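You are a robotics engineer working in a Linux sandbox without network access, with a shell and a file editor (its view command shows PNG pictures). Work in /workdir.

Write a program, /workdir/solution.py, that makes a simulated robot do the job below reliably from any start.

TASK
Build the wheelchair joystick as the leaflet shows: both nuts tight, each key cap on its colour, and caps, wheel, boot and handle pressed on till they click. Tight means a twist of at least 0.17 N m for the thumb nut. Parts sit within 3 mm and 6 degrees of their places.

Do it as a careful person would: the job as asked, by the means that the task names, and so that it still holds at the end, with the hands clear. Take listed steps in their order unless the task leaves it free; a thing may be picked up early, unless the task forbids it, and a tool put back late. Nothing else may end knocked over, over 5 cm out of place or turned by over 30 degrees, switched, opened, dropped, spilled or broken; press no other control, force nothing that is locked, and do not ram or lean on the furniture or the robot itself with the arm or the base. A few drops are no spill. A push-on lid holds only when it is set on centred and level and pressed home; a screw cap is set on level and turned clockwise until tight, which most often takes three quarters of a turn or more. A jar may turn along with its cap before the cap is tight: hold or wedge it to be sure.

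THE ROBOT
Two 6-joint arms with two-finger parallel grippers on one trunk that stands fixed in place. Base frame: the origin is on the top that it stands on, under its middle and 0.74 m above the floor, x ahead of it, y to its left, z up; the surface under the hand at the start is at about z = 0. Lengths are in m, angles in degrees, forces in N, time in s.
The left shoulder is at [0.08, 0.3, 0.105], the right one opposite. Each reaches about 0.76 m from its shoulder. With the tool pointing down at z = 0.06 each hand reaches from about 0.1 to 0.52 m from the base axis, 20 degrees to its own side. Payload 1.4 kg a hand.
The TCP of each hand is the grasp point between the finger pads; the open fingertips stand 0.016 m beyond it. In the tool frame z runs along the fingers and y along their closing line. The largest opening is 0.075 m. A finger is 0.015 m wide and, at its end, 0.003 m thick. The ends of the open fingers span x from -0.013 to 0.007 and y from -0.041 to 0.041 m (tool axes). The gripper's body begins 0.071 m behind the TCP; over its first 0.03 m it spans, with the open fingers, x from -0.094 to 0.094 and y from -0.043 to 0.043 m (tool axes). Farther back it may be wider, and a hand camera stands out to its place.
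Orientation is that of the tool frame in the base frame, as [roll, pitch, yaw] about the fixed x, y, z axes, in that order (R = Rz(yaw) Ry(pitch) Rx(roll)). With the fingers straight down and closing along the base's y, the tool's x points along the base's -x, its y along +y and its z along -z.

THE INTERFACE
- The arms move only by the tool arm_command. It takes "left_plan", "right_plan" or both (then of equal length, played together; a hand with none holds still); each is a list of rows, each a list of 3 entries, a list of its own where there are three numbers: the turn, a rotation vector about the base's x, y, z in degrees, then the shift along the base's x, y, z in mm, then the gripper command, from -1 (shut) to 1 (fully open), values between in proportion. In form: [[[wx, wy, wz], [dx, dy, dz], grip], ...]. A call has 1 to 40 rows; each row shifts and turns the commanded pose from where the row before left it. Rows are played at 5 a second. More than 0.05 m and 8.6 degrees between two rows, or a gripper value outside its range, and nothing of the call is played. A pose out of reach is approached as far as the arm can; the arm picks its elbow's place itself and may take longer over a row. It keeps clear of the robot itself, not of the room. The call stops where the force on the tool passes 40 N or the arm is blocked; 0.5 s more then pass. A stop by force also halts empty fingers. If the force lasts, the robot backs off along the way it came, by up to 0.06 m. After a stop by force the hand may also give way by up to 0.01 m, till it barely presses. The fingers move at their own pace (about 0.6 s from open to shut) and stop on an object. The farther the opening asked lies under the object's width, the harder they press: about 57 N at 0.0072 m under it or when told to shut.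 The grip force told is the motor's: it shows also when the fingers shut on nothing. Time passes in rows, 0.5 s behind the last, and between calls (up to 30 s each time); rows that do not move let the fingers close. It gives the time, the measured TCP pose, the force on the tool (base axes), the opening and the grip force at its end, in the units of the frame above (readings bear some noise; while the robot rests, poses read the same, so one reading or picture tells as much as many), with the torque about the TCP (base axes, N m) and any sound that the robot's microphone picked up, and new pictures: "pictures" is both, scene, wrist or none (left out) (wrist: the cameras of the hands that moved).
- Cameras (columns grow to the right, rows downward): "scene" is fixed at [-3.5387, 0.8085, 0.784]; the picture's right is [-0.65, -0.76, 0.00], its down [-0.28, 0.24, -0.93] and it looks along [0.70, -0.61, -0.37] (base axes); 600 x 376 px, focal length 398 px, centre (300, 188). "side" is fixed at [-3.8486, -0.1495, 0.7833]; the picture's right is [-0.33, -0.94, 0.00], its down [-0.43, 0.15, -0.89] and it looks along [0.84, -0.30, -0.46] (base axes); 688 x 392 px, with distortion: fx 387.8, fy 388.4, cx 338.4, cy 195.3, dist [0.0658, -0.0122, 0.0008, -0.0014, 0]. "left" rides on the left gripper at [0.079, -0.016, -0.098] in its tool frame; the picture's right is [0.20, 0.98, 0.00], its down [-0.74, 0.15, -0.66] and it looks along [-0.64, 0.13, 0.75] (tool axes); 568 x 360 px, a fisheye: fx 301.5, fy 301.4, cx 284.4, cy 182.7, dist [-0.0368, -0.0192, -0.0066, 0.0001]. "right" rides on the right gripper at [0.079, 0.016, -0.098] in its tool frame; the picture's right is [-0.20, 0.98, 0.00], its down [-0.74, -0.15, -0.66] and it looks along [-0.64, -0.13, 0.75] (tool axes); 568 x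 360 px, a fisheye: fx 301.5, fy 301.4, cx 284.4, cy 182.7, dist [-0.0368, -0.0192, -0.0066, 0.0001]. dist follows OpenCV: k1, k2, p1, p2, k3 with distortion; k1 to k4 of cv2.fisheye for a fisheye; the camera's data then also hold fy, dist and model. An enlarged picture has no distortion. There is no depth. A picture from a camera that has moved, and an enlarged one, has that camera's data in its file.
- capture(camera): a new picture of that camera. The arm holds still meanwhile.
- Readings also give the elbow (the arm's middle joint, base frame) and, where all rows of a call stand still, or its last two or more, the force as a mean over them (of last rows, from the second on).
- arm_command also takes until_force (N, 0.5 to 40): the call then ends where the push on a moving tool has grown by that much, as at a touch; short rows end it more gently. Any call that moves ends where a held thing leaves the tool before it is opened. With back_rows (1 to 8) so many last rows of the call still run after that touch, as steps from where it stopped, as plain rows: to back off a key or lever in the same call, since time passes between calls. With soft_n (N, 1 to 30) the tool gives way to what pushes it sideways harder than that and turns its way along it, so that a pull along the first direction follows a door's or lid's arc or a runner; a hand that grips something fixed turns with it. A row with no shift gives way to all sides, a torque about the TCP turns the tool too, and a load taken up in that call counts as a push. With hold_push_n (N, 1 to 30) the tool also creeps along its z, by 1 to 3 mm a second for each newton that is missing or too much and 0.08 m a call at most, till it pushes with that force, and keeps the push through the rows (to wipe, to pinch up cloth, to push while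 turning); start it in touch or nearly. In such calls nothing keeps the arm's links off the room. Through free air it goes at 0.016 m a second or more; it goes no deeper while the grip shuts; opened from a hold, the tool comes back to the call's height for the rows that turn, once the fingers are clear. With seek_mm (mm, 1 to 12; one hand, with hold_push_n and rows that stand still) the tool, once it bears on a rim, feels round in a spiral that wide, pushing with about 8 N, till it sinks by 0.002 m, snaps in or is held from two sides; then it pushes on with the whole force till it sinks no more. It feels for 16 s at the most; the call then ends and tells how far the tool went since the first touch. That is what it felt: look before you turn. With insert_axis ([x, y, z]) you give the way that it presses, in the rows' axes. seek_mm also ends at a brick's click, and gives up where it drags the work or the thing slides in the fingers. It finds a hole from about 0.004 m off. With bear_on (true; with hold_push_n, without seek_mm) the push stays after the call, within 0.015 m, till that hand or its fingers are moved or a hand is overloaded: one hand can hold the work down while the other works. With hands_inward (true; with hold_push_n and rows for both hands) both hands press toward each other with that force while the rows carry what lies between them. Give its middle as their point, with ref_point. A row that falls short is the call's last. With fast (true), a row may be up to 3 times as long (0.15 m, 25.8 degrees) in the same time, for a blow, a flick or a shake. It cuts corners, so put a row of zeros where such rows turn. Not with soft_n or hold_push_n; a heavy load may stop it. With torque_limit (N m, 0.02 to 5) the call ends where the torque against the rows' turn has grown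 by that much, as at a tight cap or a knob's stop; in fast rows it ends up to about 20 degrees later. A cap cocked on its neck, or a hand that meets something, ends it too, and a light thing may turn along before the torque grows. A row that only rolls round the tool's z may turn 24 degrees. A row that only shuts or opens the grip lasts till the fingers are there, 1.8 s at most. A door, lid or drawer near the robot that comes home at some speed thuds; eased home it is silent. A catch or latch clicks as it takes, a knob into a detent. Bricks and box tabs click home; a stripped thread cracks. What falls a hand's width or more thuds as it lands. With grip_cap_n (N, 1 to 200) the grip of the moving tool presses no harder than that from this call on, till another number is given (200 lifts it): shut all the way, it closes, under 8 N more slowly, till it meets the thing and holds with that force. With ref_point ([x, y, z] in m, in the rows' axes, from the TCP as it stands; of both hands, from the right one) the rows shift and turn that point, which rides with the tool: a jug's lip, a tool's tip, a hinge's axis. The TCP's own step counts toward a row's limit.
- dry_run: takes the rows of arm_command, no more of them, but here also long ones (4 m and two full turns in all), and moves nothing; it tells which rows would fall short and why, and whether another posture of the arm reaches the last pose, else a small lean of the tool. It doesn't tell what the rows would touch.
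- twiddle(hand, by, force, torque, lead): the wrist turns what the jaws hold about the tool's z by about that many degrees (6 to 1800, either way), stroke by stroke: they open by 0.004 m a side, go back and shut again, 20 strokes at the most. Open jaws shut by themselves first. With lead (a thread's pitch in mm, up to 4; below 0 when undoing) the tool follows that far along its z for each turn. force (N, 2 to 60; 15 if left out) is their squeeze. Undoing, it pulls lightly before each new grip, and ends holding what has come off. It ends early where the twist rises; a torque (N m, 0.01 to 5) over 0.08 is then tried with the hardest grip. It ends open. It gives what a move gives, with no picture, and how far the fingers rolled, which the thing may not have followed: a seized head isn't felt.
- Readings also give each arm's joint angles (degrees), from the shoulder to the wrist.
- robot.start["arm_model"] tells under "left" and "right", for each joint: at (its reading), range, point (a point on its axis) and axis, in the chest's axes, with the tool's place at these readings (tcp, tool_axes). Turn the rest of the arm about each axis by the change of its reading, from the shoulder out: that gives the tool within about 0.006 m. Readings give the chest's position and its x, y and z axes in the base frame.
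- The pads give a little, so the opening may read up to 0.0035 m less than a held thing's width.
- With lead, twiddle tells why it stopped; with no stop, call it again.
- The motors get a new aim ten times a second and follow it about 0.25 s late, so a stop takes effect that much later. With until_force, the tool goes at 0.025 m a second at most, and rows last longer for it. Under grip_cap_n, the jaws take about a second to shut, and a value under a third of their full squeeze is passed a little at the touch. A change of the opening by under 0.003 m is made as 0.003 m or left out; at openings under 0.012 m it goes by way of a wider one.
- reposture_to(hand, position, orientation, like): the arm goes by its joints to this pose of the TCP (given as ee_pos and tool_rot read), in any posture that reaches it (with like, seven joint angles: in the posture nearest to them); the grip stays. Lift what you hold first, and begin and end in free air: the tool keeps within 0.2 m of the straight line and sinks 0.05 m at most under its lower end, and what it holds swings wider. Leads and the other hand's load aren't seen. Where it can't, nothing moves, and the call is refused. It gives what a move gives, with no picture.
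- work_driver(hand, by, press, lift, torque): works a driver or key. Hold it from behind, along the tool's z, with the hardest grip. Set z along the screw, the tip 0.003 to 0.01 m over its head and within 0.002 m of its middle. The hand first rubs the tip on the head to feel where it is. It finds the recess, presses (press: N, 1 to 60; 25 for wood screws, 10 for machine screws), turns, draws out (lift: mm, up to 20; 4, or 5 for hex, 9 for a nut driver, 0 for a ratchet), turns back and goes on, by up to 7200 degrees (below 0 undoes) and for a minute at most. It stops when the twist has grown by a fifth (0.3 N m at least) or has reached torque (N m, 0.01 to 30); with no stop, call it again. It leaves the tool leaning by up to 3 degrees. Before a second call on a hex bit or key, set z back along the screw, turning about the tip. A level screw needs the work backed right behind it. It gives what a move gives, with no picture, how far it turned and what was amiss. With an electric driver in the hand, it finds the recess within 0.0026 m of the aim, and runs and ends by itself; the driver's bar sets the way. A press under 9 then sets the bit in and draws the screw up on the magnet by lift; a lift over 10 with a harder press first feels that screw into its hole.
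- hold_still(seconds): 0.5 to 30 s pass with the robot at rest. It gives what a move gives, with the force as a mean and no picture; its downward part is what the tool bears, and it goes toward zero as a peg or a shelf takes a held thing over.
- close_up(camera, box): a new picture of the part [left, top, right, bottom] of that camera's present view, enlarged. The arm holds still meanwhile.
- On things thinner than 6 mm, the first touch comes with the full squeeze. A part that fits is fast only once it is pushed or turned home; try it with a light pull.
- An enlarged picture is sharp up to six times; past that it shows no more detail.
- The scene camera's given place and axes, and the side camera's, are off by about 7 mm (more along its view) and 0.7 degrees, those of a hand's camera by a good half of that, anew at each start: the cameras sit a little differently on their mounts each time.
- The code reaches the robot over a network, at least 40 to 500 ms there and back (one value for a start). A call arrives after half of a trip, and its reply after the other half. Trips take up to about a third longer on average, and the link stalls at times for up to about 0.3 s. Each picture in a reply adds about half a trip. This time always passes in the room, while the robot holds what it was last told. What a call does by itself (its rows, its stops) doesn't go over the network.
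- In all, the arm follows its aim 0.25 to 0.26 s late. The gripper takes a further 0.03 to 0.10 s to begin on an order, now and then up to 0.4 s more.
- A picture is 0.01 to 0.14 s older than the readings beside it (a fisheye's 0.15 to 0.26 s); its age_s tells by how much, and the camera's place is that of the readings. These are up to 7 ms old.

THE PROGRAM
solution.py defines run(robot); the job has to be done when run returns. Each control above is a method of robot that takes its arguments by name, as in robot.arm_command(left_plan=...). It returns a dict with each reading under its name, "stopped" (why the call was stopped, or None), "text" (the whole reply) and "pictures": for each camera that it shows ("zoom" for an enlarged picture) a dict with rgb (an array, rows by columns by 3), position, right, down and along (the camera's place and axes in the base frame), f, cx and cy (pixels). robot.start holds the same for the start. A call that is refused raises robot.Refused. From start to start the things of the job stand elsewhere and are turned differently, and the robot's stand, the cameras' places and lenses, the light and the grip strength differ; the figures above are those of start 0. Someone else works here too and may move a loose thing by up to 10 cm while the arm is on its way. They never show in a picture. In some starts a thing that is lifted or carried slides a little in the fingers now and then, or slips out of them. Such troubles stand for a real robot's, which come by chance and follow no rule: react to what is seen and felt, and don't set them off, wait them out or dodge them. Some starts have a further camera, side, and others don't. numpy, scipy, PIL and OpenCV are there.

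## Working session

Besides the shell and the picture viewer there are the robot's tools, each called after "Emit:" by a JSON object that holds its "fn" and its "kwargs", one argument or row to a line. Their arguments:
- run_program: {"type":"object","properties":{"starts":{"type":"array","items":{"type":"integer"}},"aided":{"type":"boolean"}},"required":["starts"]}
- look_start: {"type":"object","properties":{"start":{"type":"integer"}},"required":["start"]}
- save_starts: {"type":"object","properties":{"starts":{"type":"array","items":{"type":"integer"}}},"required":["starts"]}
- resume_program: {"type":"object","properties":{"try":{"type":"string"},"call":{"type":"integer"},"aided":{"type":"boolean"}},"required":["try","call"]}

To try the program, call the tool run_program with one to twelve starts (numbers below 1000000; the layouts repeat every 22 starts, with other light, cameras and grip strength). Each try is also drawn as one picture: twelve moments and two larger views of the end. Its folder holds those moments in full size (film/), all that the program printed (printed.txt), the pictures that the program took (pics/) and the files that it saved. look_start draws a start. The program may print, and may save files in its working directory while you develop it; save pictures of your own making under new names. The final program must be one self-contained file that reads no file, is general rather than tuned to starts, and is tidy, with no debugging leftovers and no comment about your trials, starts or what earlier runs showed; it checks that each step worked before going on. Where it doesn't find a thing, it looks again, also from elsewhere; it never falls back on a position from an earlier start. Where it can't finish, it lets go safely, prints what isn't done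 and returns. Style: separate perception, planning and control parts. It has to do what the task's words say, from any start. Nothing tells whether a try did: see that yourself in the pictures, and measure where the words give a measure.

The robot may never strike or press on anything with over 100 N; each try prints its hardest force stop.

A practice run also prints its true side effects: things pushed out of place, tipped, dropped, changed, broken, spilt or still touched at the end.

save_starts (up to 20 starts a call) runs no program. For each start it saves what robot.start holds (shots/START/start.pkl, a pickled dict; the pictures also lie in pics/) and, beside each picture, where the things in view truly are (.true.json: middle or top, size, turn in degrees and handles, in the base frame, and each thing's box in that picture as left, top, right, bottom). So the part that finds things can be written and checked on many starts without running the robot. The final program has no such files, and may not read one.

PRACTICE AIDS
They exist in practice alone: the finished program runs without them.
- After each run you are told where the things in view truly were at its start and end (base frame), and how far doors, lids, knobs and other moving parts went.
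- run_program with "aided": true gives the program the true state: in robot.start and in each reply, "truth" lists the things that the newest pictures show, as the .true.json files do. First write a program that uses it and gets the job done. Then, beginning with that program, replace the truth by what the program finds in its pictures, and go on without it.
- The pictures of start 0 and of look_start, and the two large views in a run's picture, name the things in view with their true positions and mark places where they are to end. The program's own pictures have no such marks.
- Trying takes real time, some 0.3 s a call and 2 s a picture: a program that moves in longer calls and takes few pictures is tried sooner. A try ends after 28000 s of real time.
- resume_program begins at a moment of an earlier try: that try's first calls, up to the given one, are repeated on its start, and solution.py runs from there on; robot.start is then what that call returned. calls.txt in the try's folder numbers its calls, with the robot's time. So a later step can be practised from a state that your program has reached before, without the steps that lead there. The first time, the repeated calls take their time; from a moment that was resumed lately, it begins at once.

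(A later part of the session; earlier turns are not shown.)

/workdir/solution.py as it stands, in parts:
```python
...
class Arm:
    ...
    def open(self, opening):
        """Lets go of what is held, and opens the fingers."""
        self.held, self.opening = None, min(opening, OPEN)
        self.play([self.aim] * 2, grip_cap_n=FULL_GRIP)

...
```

View /tmp/end055.png

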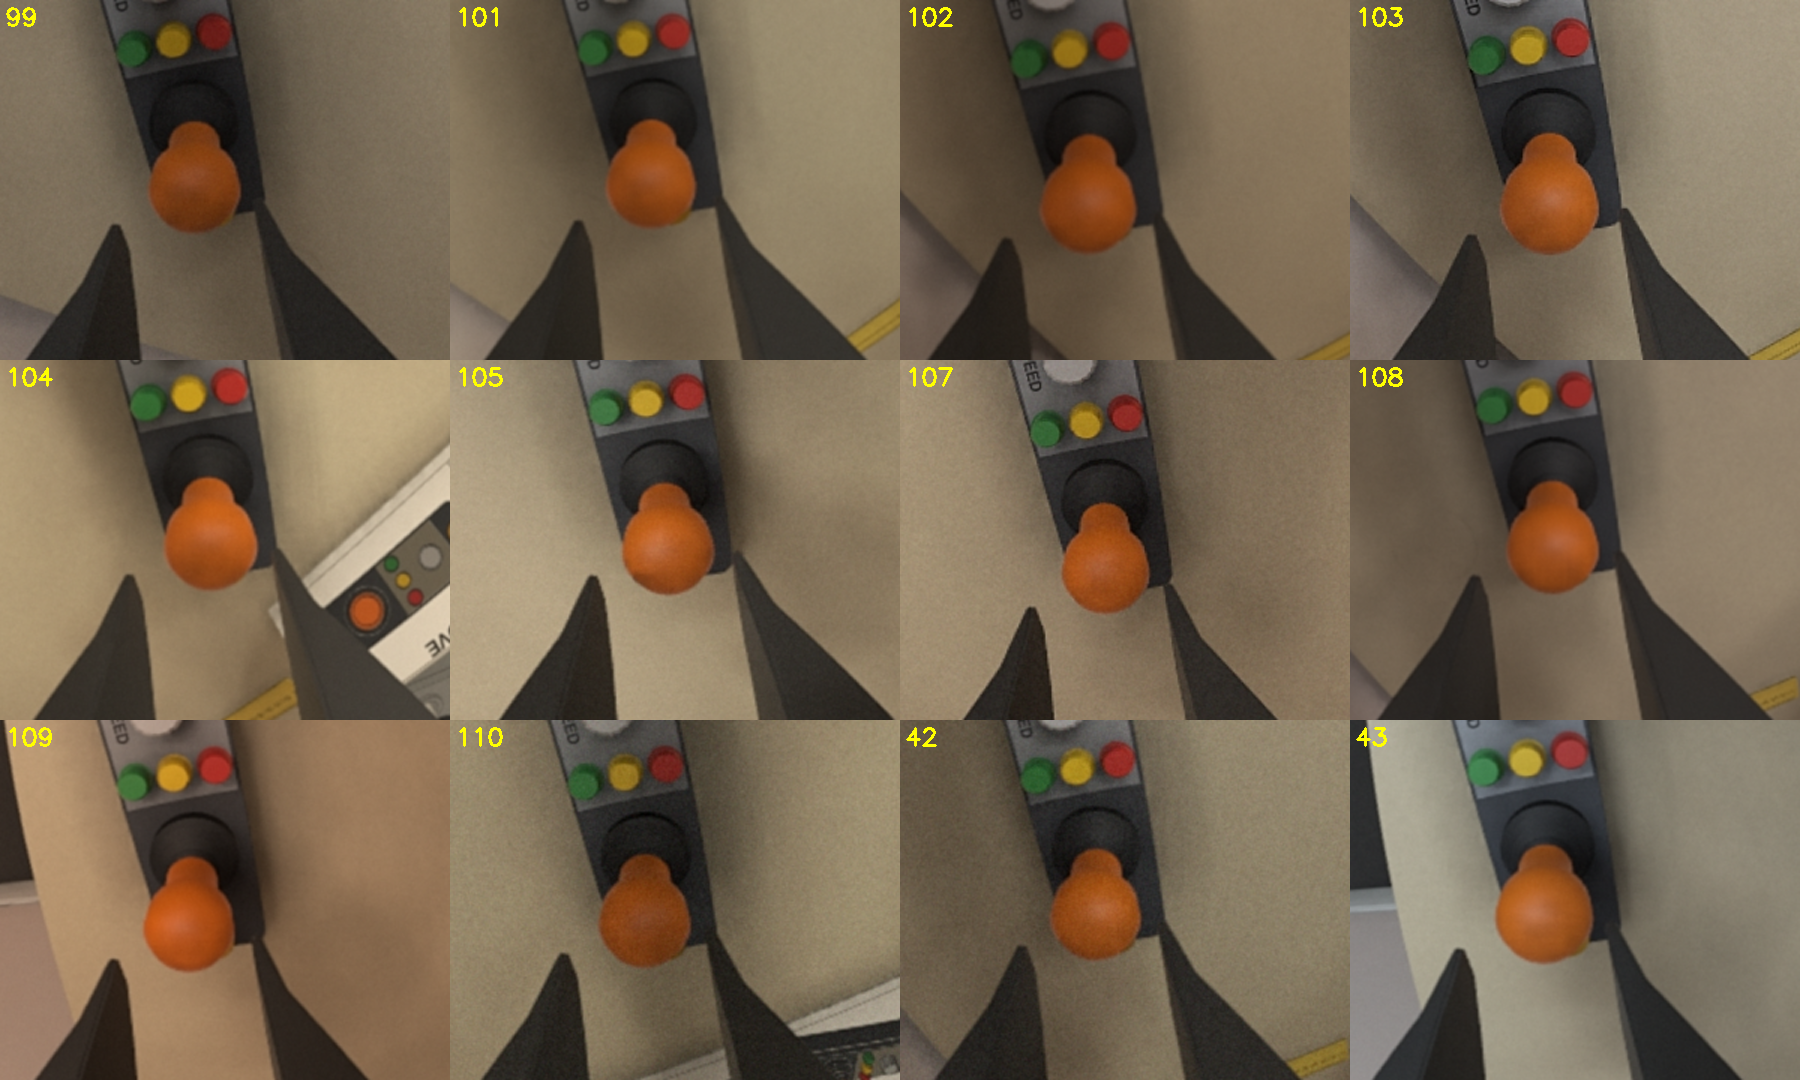

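View /tmp/s105.png

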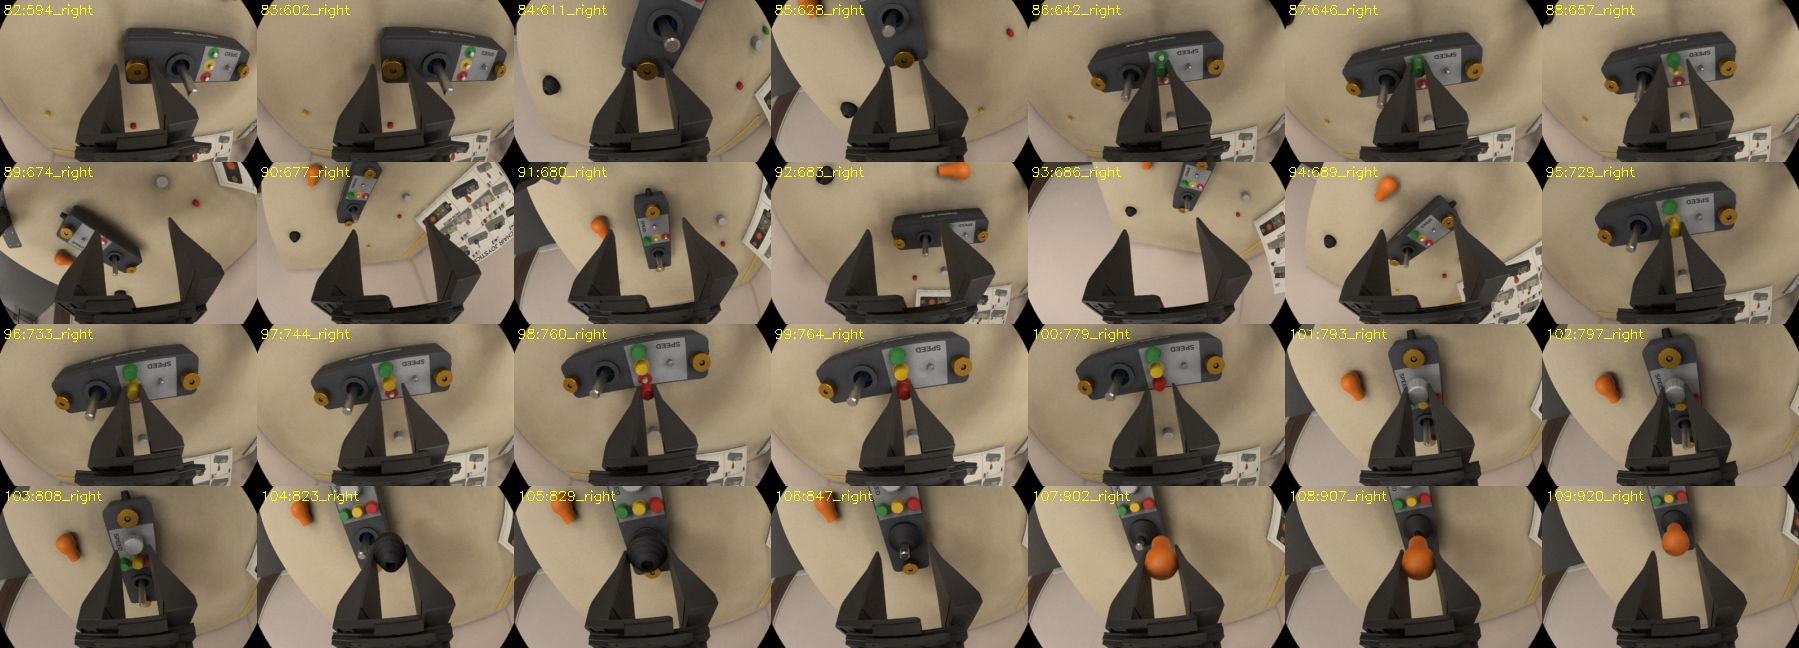

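View /tmp/s110.png

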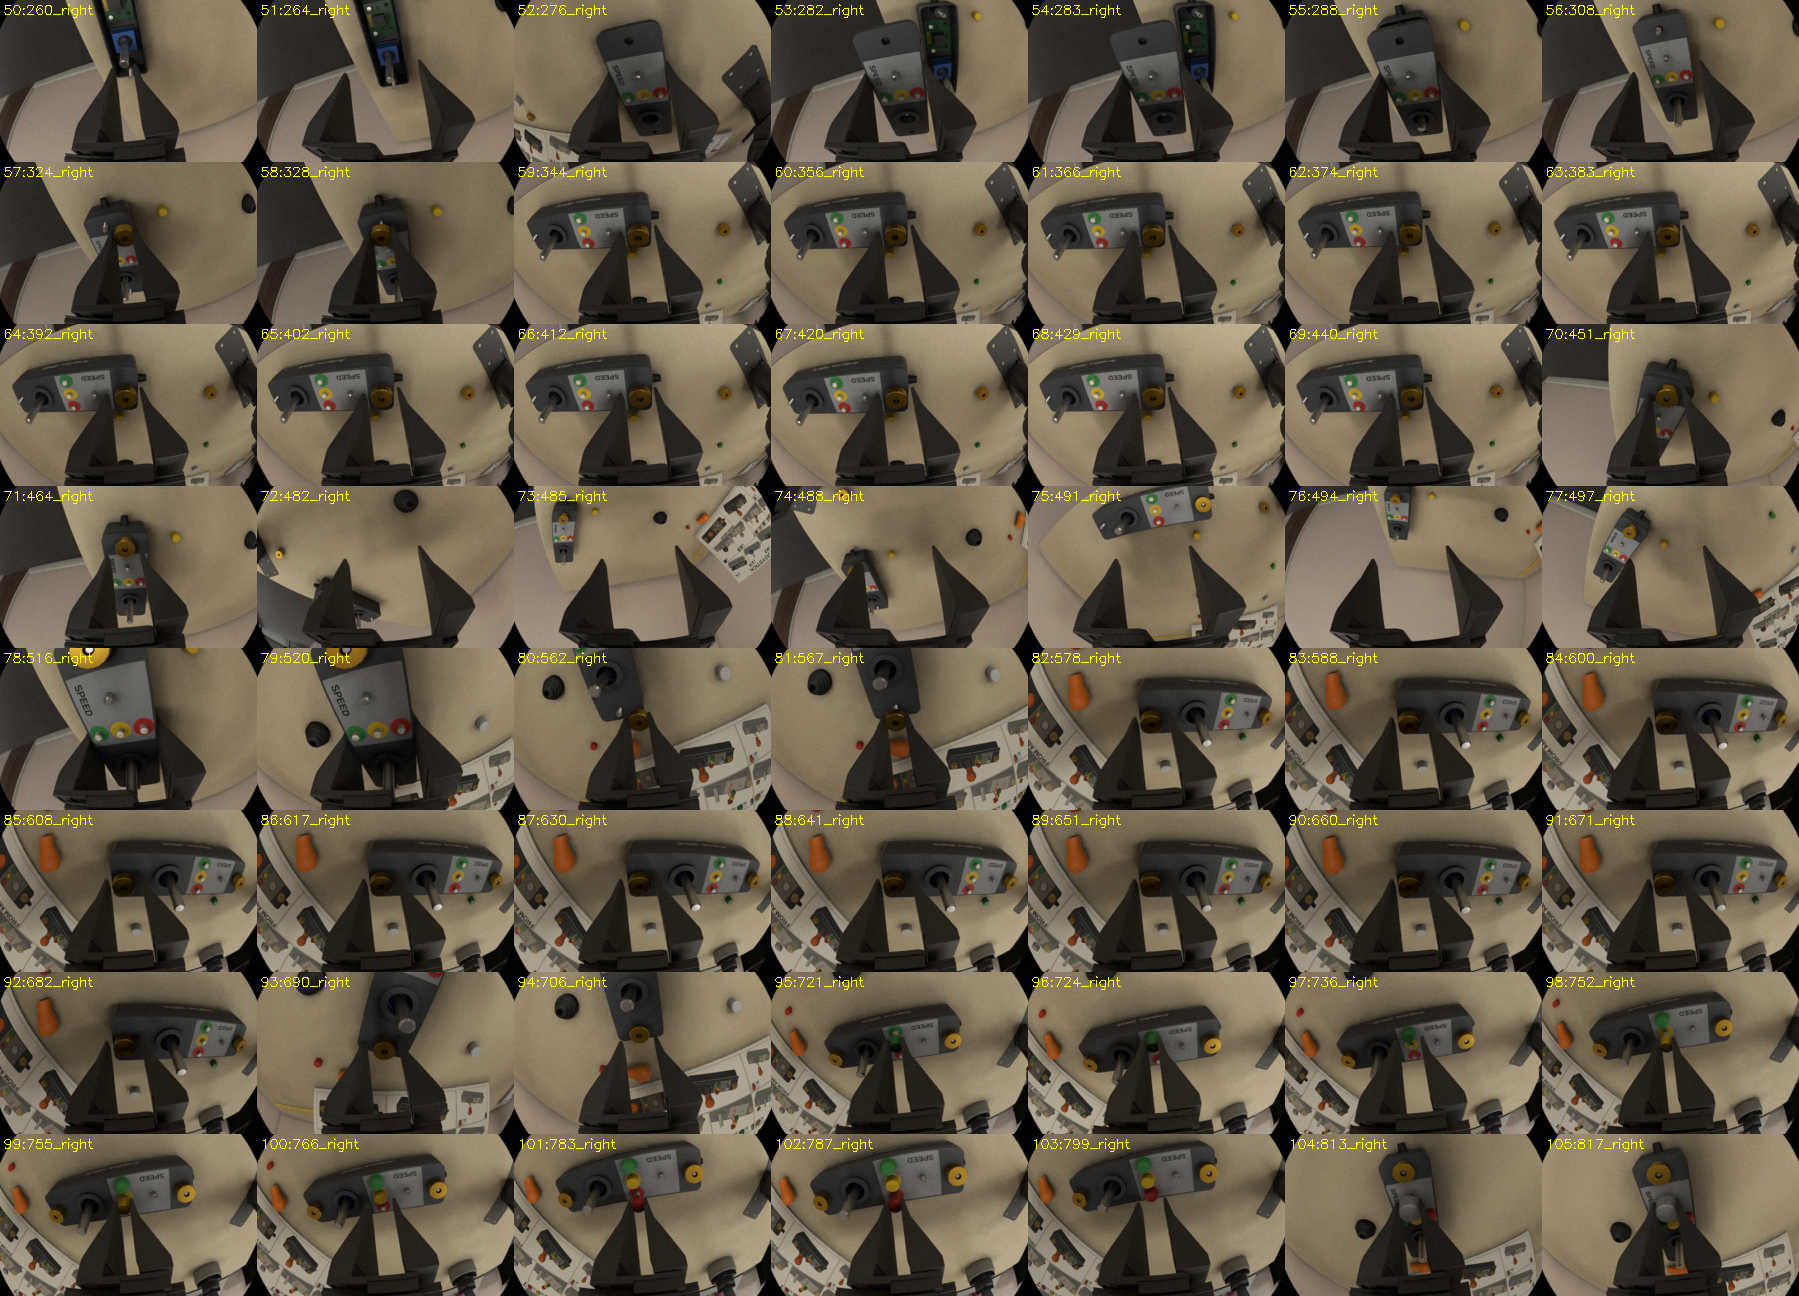

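```bash
cd /workdir && ls runs/055_start110/pics | grep png | awk -F_ '$1>=460 && $1<=486' ; python3 - <<'EOF'
import glob,json
for run,lo,hi in (('055_start110',460,486),('055_start105',655,680)):
    calls=[l.split() for l in open(f'/workdir/runs/{run}/calls.txt')]
    pics=sorted((int(f.split('/')[-1].split('_')[0]),f) for f in glob.glob(f'/workdir/runs/{run}/pics/*.png') if not f.split('/')[-1].startswith('000'))
    shots=[c for c in calls if c[3] in('capture','close_up')]
    print(run,len(pics),len(shots))
    m={int(c[0]):p for c,p in zip(shots,pics)}
    ks=[k for k,p in m.items() if lo<=p[0]<=hi]
    for c in calls[min(ks)-1:max(ks)]:
        print(' '.join(c), m.get(int(c[0]),('',''))[1].split('/')[-1])
EOF
grep -n "def is_bench" -B3 -A48 solution.py; grep -n "    def play" -A28 solution.py
```

```text
464_right.png
474_zoom.png
482_right.png
485_right.png
055_start110 163 163
415 969.6 s capture 464_right.png
416 974.6 s dry_run 
417 974.9 s dry_run 
418 975.4 s dry_run 
419 975.8 s dry_run 
420 976.1 s dry_run 
421 976.5 s dry_run 
422 976.8 s dry_run 
423 977.1 s dry_run 
424 981.3 s arm_command 
425 981.6 s close_up 474_zoom.png
426 983.4 s arm_command 
427 985.1 s arm_command 
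428 986.1 s arm_command 
429 989.5 s arm_command 
430 989.9 s dry_run 
431 994.4 s arm_command 
432 994.7 s capture 482_right.png
433 995.2 s dry_run 
434 999.5 s arm_command 
435 999.8 s capture 485_right.png
055_start105 162 162
600 1484.5 s capture 657_right.png
601 1488.1 s dry_run 
602 1488.5 s dry_run 
603 1494.3 s arm_command 
604 1494.7 s close_up 662_zoom.png
605 1496.5 s arm_command 
606 1498.4 s arm_command 
607 1500.2 s arm_command 
608 1501.8 s arm_command 
609 1503.5 s arm_command 
610 1505.2 s arm_command 
611 1506.8 s arm_command 
612 1508.4 s arm_command 
613 1511.8 s arm_command 
614 1512.3 s dry_run 
615 1516.9 s arm_command 
616 1517.2 s capture 674_right.png
617 1517.8 s dry_run 
618 1522.3 s arm_command 
619 1522.6 s capture 677_right.png
620 1523.2 s dry_run 
621 1526.6 s arm_command 
622 1526.9 s capture 680_right.png
1594-    return hold @ about("z", off - (wrap(off, step.kind.period) if step.kind.period else 0))
1595-
1596-
1597:def is_bench(world, frame):
1598-    """Whether the right arm can do every step with the case at this place."""
1599-    arm = world.arms[0]
1600-    _, radius, yaw = polar(arm, frame)
1601-    if not 0.255 < radius < 0.325 or abs(yaw) > 27:
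1602-        return False
1603-    works = [(x * MM, 0.064, roll) for x in STUDS for roll in (-80, -40, 0, 40, 80)] + [(0.03, 0.132, 0)]
1604-    for x, height, roll in works:
1605-        angles = reach(arm, levelled(frame) @ flat_pose(x, 0, roll, height - frame[2, 3]) @ DOWN, 1.0)
1606-        if angles is None or clearance(world, arm, angles, hand_points(0.04), world.things) < 12 * MM:
1607-            return False
1608-    return True
1609-
1610-
1611-def room_round(room_at, kind, frame):
1612-    return room_at(apply(frame, kind.skin[::2])).min()
1613-
1614-
1615-def benches(world):
1616-    """Places at which to build, each with what speaks against it, the best first.
1617-
1618-    A part by the arm's base is taken with the hand leaning outward, so the bench should not stand before it.
1619-    """
1620-    arm, room_at, rated = world.arms[0], world.free_space(world.built), []
1621-    close = [bearing for bearing, radius, _ in (polar(arm, thing.pose) for thing in world.loose) if radius < 0.14]
1622-    for bearing, radius, yaw in itertools.product(BENCH_BEARINGS, (0.265, 0.277, 0.29, 0.305), (0, -10, 10, -20, 20)):
1623-        frame = around(arm, bearing, radius, yaw)
1624-        room = room_round(room_at, CASE, frame)
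1625-        if room > 16 * MM:
1626-            cost = 6 * max(1 - room / (65 * MM), 0) ** 2 + (yaw / 25) ** 2 + max(bearing - 10, 0) / 40
1627-            cost += sum(4 * max(1 - abs(other - bearing) / 45, 0) for other in close)
1628-            rated.append((cost + abs(radius - 0.29) * 8, frame))
1629-    return sorted(rated, key=lambda entry: entry[0])
1630-
1631-
1632-def spots(world, arm, thing, kind):
1633-    """Free places within an arm's easy reach, each with what speaks against it, the best first."""
1634-    room_at, rated = world.free_space(world.group(thing)), []
1635-    for bearing, radius in itertools.product(range(-100, 100, 4), np.arange(0.22, 0.41, 0.02)):
1636-        place = around(arm, bearing, radius)
1637-        if room_at(place[:3, 3]) < 25 * MM:
1638-            continue
1639-        for yaw in range(-180, 180, 20 if kind.long else 30):
1640-            frame = place @ about("z", yaw)
1641-            room = room_round(room_at, kind, frame)
1642-            if room > (13 if kind.long else 16) * MM:
1643-                cost = 4 * max(1 - room / (55 * MM), 0) ** 2 + ((radius - 0.3) / 0.09) ** 2
1644-                cost += 0.7 * distance(frame, thing.pose) + ((yaw / 70) ** 2 if kind in (CASE, COVER, BOARD) else 0)
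1645-                rated.append((cost, frame))
1808:    def play(self, aims, **options):
1809-        """Plays one row for each motor pose."""
1810-        for first in range(0, len(aims), 40):
1811-            reply = self.robot.arm_command(**{f"{self.name}_plan": self.rows(aims[first:first + 40])}, **options)
1812-            self.aim = aims[first:first + 40][-1]
1813-            trouble = self.note(reply)
1814-            if trouble:
1815-                return trouble
1816-        return None
1817-
1818-    def follow(self, path, pace=1.0, rest=3):
1819-        """Follows a path of motor angles, starting and ending gently, then rests for some rows."""
1820-        path = np.array([self.aim_angles] + list(path))
1821-        tools = [self.linkage.tool(angles) for angles in path]
1822-        steps = np.array([step_between(a, b) for a, b in zip(tools, tools[1:])])
1823-        lengths = np.maximum(np.linalg.norm(steps[:, 3:], axis=1) / 0.03, np.linalg.norm(steps[:, :3], axis=1) / 0.12)
1824-        marks = np.r_[0, np.cumsum(lengths / pace + 1e-9)]
1825-        ramp = [0.25, 0.5, 0.75] if marks[-1] > 2 else []
1826-        rows = np.r_[ramp, np.ones(int(np.ceil(max(marks[-1] - 2 * sum(ramp), 0)))), ramp[::-1]]
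1827-        times = np.cumsum(rows) / rows.sum() * marks[-1]
1828-        aims = [self.linkage.tool(np.array([np.interp(t, marks, column) for column in path.T])) for t in times]
1829-        return self.play(aims + aims[-1:] * rest)
1830-
1831-    def slide(self, goal, pace=0.35):
1832-        """Moves the tool's aim in a straight line."""
1833-        path = straight(self, self.aimed, goal)
1834-        if path is None:
1835-            raise Setback("a straight move is out of reach")
1836-        if self.follow(path, pace):
```

```bash
cd /workdir && cmp solution.py final_v1.py && cat > solution.py <<'EOF'
def run(robot):
    print(robot.start.get("stopped"))
    print(robot.start["text"])
    robot.capture(camera="right")
    robot.capture(camera="left")
EOF
```

```text
(no output)
```

Emit:
{"fn": "resume_program", "kwargs": {
  "try": "055_start110",
  "call": 428
}}

```text
start 110: the program ran to its end; ended at 987 s after 2 calls; force stops 0; side effects: none; picture: runs/056_start110/film.png
truly, at the start (base frame, m): joystick case middle [0.325, -0.176, 0.028], turned -42.0 degrees; stick unit middle [0.326, 0.008, 0.043], turned -148.0 degrees; circuit board middle [0.197, -0.264, 0.01], turned -77.0 degrees; joystick cover middle [0.17, 0.143, 0.01], turned 47.0 degrees; thumb nut middle [0.382, -0.024, 0.007], turned 34.0 degrees; key cap middle [0.542, -0.228, 0.006], turned -103.0 degrees; key cap middle [0.278, -0.427, 0.006], turned 45.0 degrees; key cap middle [0.234, -0.186, 0.006], turned -28.0 degrees; speed wheel middle [0.341, -0.057, 0.008], turned -101.0 degrees; rubber boot middle [0.424, -0.304, 0.013], turned 68.0 degrees; stick handle middle [0.522, -0.163, 0.014], turned -64.0 degrees; calculator middle [0.24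, 0.382, 0.01], turned -53.0 degrees; joystick leaflet middle [0.555, 0.013, 0.133], turned -47.0 degrees
truly, at the end (base frame, m): joystick case middle [0.261, -0.523, 0.028], turned -52.0 degrees; stick unit middle [0.279, -0.546, 0.047], turned 38.0 degrees; circuit board middle [0.242, -0.499, 0.018], turned -51.0 degrees; joystick cover middle [0.261, -0.523, 0.044], turned -52.0 degrees; thumb nut middle [0.146, -0.341, 0.007], turned 114.0 degrees; thumb nut middle [0.213, -0.462, 0.05], turned -13.0 degrees; key cap middle [0.542, -0.228, 0.006], turned -103.0 degrees; key cap middle [0.234, -0.186, 0.006], turned -28.0 degrees; rubber boot middle [0.424, -0.304, 0.013], turned 68.0 degrees; stick handle middle [0.522, -0.163, 0.014], turned -64.0 degrees; calculator middle [0.24, 0.382, 0.01], turned -53.0 degrees
None
clock: 986.1
left_ee_pos: [0.1964, 0.3687, 0.1603]
left_tool_rot: [177.8, 9.6, -155.7]
left_force: [0.6, -0.4, 0.8]
left_wrist_torque: [0.02, 0.05, -0.01]
left_width: 0.0749
left_grasp_force: 0.1
left_joint angles: [-24.4, -24.4, 0.0, 114.7, 80.2, 92.2, 0.0]
left_elbow: [-0.021, 0.263, 0.345]
right_ee_pos: [0.1473, -0.3485, 0.0191]
right_tool_rot: [-178.9, -35.2, 167.1]
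right_force: [0.5, 0.3, 0.1]
right_wrist_torque: [0.01, 0.0, 0.01]
right_width: 0.0436
right_grasp_force: 0.0
right_joint angles: [-19.1, 14.4, 0.0, 131.9, 68.7, 94.6, -5.1]
right_elbow: [0.141, -0.328, 0.3611]
right hand out of reach, approached as far as the arm can: row 1 (row 1: the arm would meet the robot's body; short by 0.005 m and 0.0 degrees)
right joints allow a turn about the tool's z of: [130.0, -110.0]
chest position: [0.0, -0.0001, 0.105]
chest axes: [[1.0, 0.0, 0.0], [0.0, 1.0, 0.0], [0.0, 0.0, 1.0]]
```

Emit:
{"fn": "resume_program", "kwargs": {
  "try": "055_start105",
  "call": 612
}}

```text
start 105: the program ran to its end; ended at 1510 s after 2 calls; force stops 0; side effects: none; picture: runs/057_start105/film.png
truly, at the start (base frame, m): joystick case middle [0.279, -0.299, 0.028], turned -26.0 degrees; stick unit middle [0.415, -0.164, 0.043], turned -68.0 degrees; circuit board middle [0.009, -0.149, 0.01], turned 117.0 degrees; joystick cover middle [0.303, -0.077, 0.01], turned -35.0 degrees; thumb nut middle [0.408, -0.362, 0.007], turned -57.0 degrees; key cap middle [0.519, -0.315, 0.006], turned 50.0 degrees; key cap middle [0.414, -0.238, 0.006], turned -153.0 degrees; speed wheel middle [0.432, -0.273, 0.008], turned 45.0 degrees; rubber boot middle [0.347, -0.646, 0.013], turned 25.0 degrees; stick handle middle [0.218, -0.442, 0.014], turned -44.0 degrees; calculator middle [0.24, 0.311, 0.01], turned -53.0 degrees; joystick leaflet middle [0.534, -0.036, 0.133], turned -54.0 degrees
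truly, at the end (base frame, m): joystick case middle [0.32, -0.392, 0.028], turned -45.0 degrees; stick unit middle [0.341, -0.413, 0.047], turned -45.0 degrees; circuit board middle [0.298, -0.37, 0.018], turned -45.0 degrees; joystick cover middle [0.32, -0.391, 0.043], turned -45.0 degrees; key cap middle [0.637, -0.493, 0.006], turned -52.0 degrees; calculator middle [0.24, 0.311, 0.01], turned -53.0 degrees; ruler middle [0.87, -0.29, 0.002], turned -37.0 degrees
None
clock: 1508.4
left_ee_pos: [0.2095, 0.3613, 0.159]
left_tool_rot: [-178.6, 10.2, -149.0]
left_force: [0.5, -0.1, 0.1]
left_mean force: [-0.15, 0.0, 0.09]
left_wrist_torque: [0.01, -0.01, 0.02]
left_width: 0.0749
left_grasp_force: 0.1
left_joint angles: [-24.4, -23.4, 0.0, 114.4, 78.7, 89.7, 6.6]
left_elbow: [-0.017, 0.2651, 0.3471]
right_ee_pos: [0.6324, -0.4921, 0.0355]
right_tool_rot: [-176.6, 42.7, 154.3]
right_force: [-1.4, 0.8, -0.4]
right_mean force: [-5.01, 1.13, -0.35]
right_wrist_torque: [-0.03, -0.06, 0.02]
right_width: 0.0355
right_grasp_force: 0.0
right_joint angles: [-16.4, 51.2, 0.0, 58.9, 28.0, 99.6, 6.9]
right_elbow: [0.277, -0.364, 0.2698]
right joints allow a turn about the tool's z of: [110.0, -120.0]
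chest position: [-0.0, -0.0, 0.1049]
chest axes: [[1.0, 0.0, 0.0], [0.0, 1.0, 0.0], [0.0, 0.0, 1.0]]
stops so far: 3
```

```bash
cd /workdir && cp final_v1.py solution.py && md5sum solution.py && ls -d runs/05[67]*
```

```text
2282c67599760e345632be513865ac7b  solution.py
runs/056_start110
runs/057_start105
```

```bash
cd /workdir && cmp solution.py runs/055_start43/solution.py && cmp solution.py runs/054_start89/solution.py && echo "identical to the tried file"; python3 -c "import solution; print(callable(solution.run))"; grep -nE "open\(['\"]|imread|imwrite|pickle|np\.(load|save)|truth|DEBUG|TODO" solution.py; grep -niE "(#|\"\"\").*(trial|earlier|start [0-9]|batch|debug|practice)" solution.py; grep -n "print(" solution.py; cat runs/05[45]_start*/printed.txt | sort | uniq -c
```

```text
identical to the tried file
True
1282:    def footprint(self, thing, margin=0.0):
1290:            bare |= self.footprint(thing, 6 * MM + 0.7 * min(thing.kind.high[2], 0.04)) & seen
1305:                free &= ~self.footprint(thing)
2269:                print(f"Setback with the {step.kind.name}: {setback}.")
2493:                print(f"While taking the hands clear: {trouble}.")
2504:        print(f"Stopped: {trouble}. Not done: {', '.join(step.kind.name for step in left)}.")
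2507:        print("The joystick is built.")
      1 Setback with the circuit board: the case slipped out of the fingers.
      1 Setback with the circuit board: the circuit board is not where it was.
      2 Setback with the cover: the cover slipped out of the fingers.
      1 Setback with the handle: the handle slipped out of the fingers.
      1 Setback with the handle: the lying handle slipped out of the fingers.
      1 Setback with the speed wheel: the speed wheel is not where it was.
      2 Setback with the stick unit: the case is not where it was.
      1 Setback with the thumb nut: the cover is not where it was.
      1 Setback with the thumb nut: the hand was stopped.
      2 Setback with the thumb nut: the thumb nut is not where it was.
      1 Setback with the yellow cap: something keeps the fingers from the yellow cap.
     24 The joystick is built.
```

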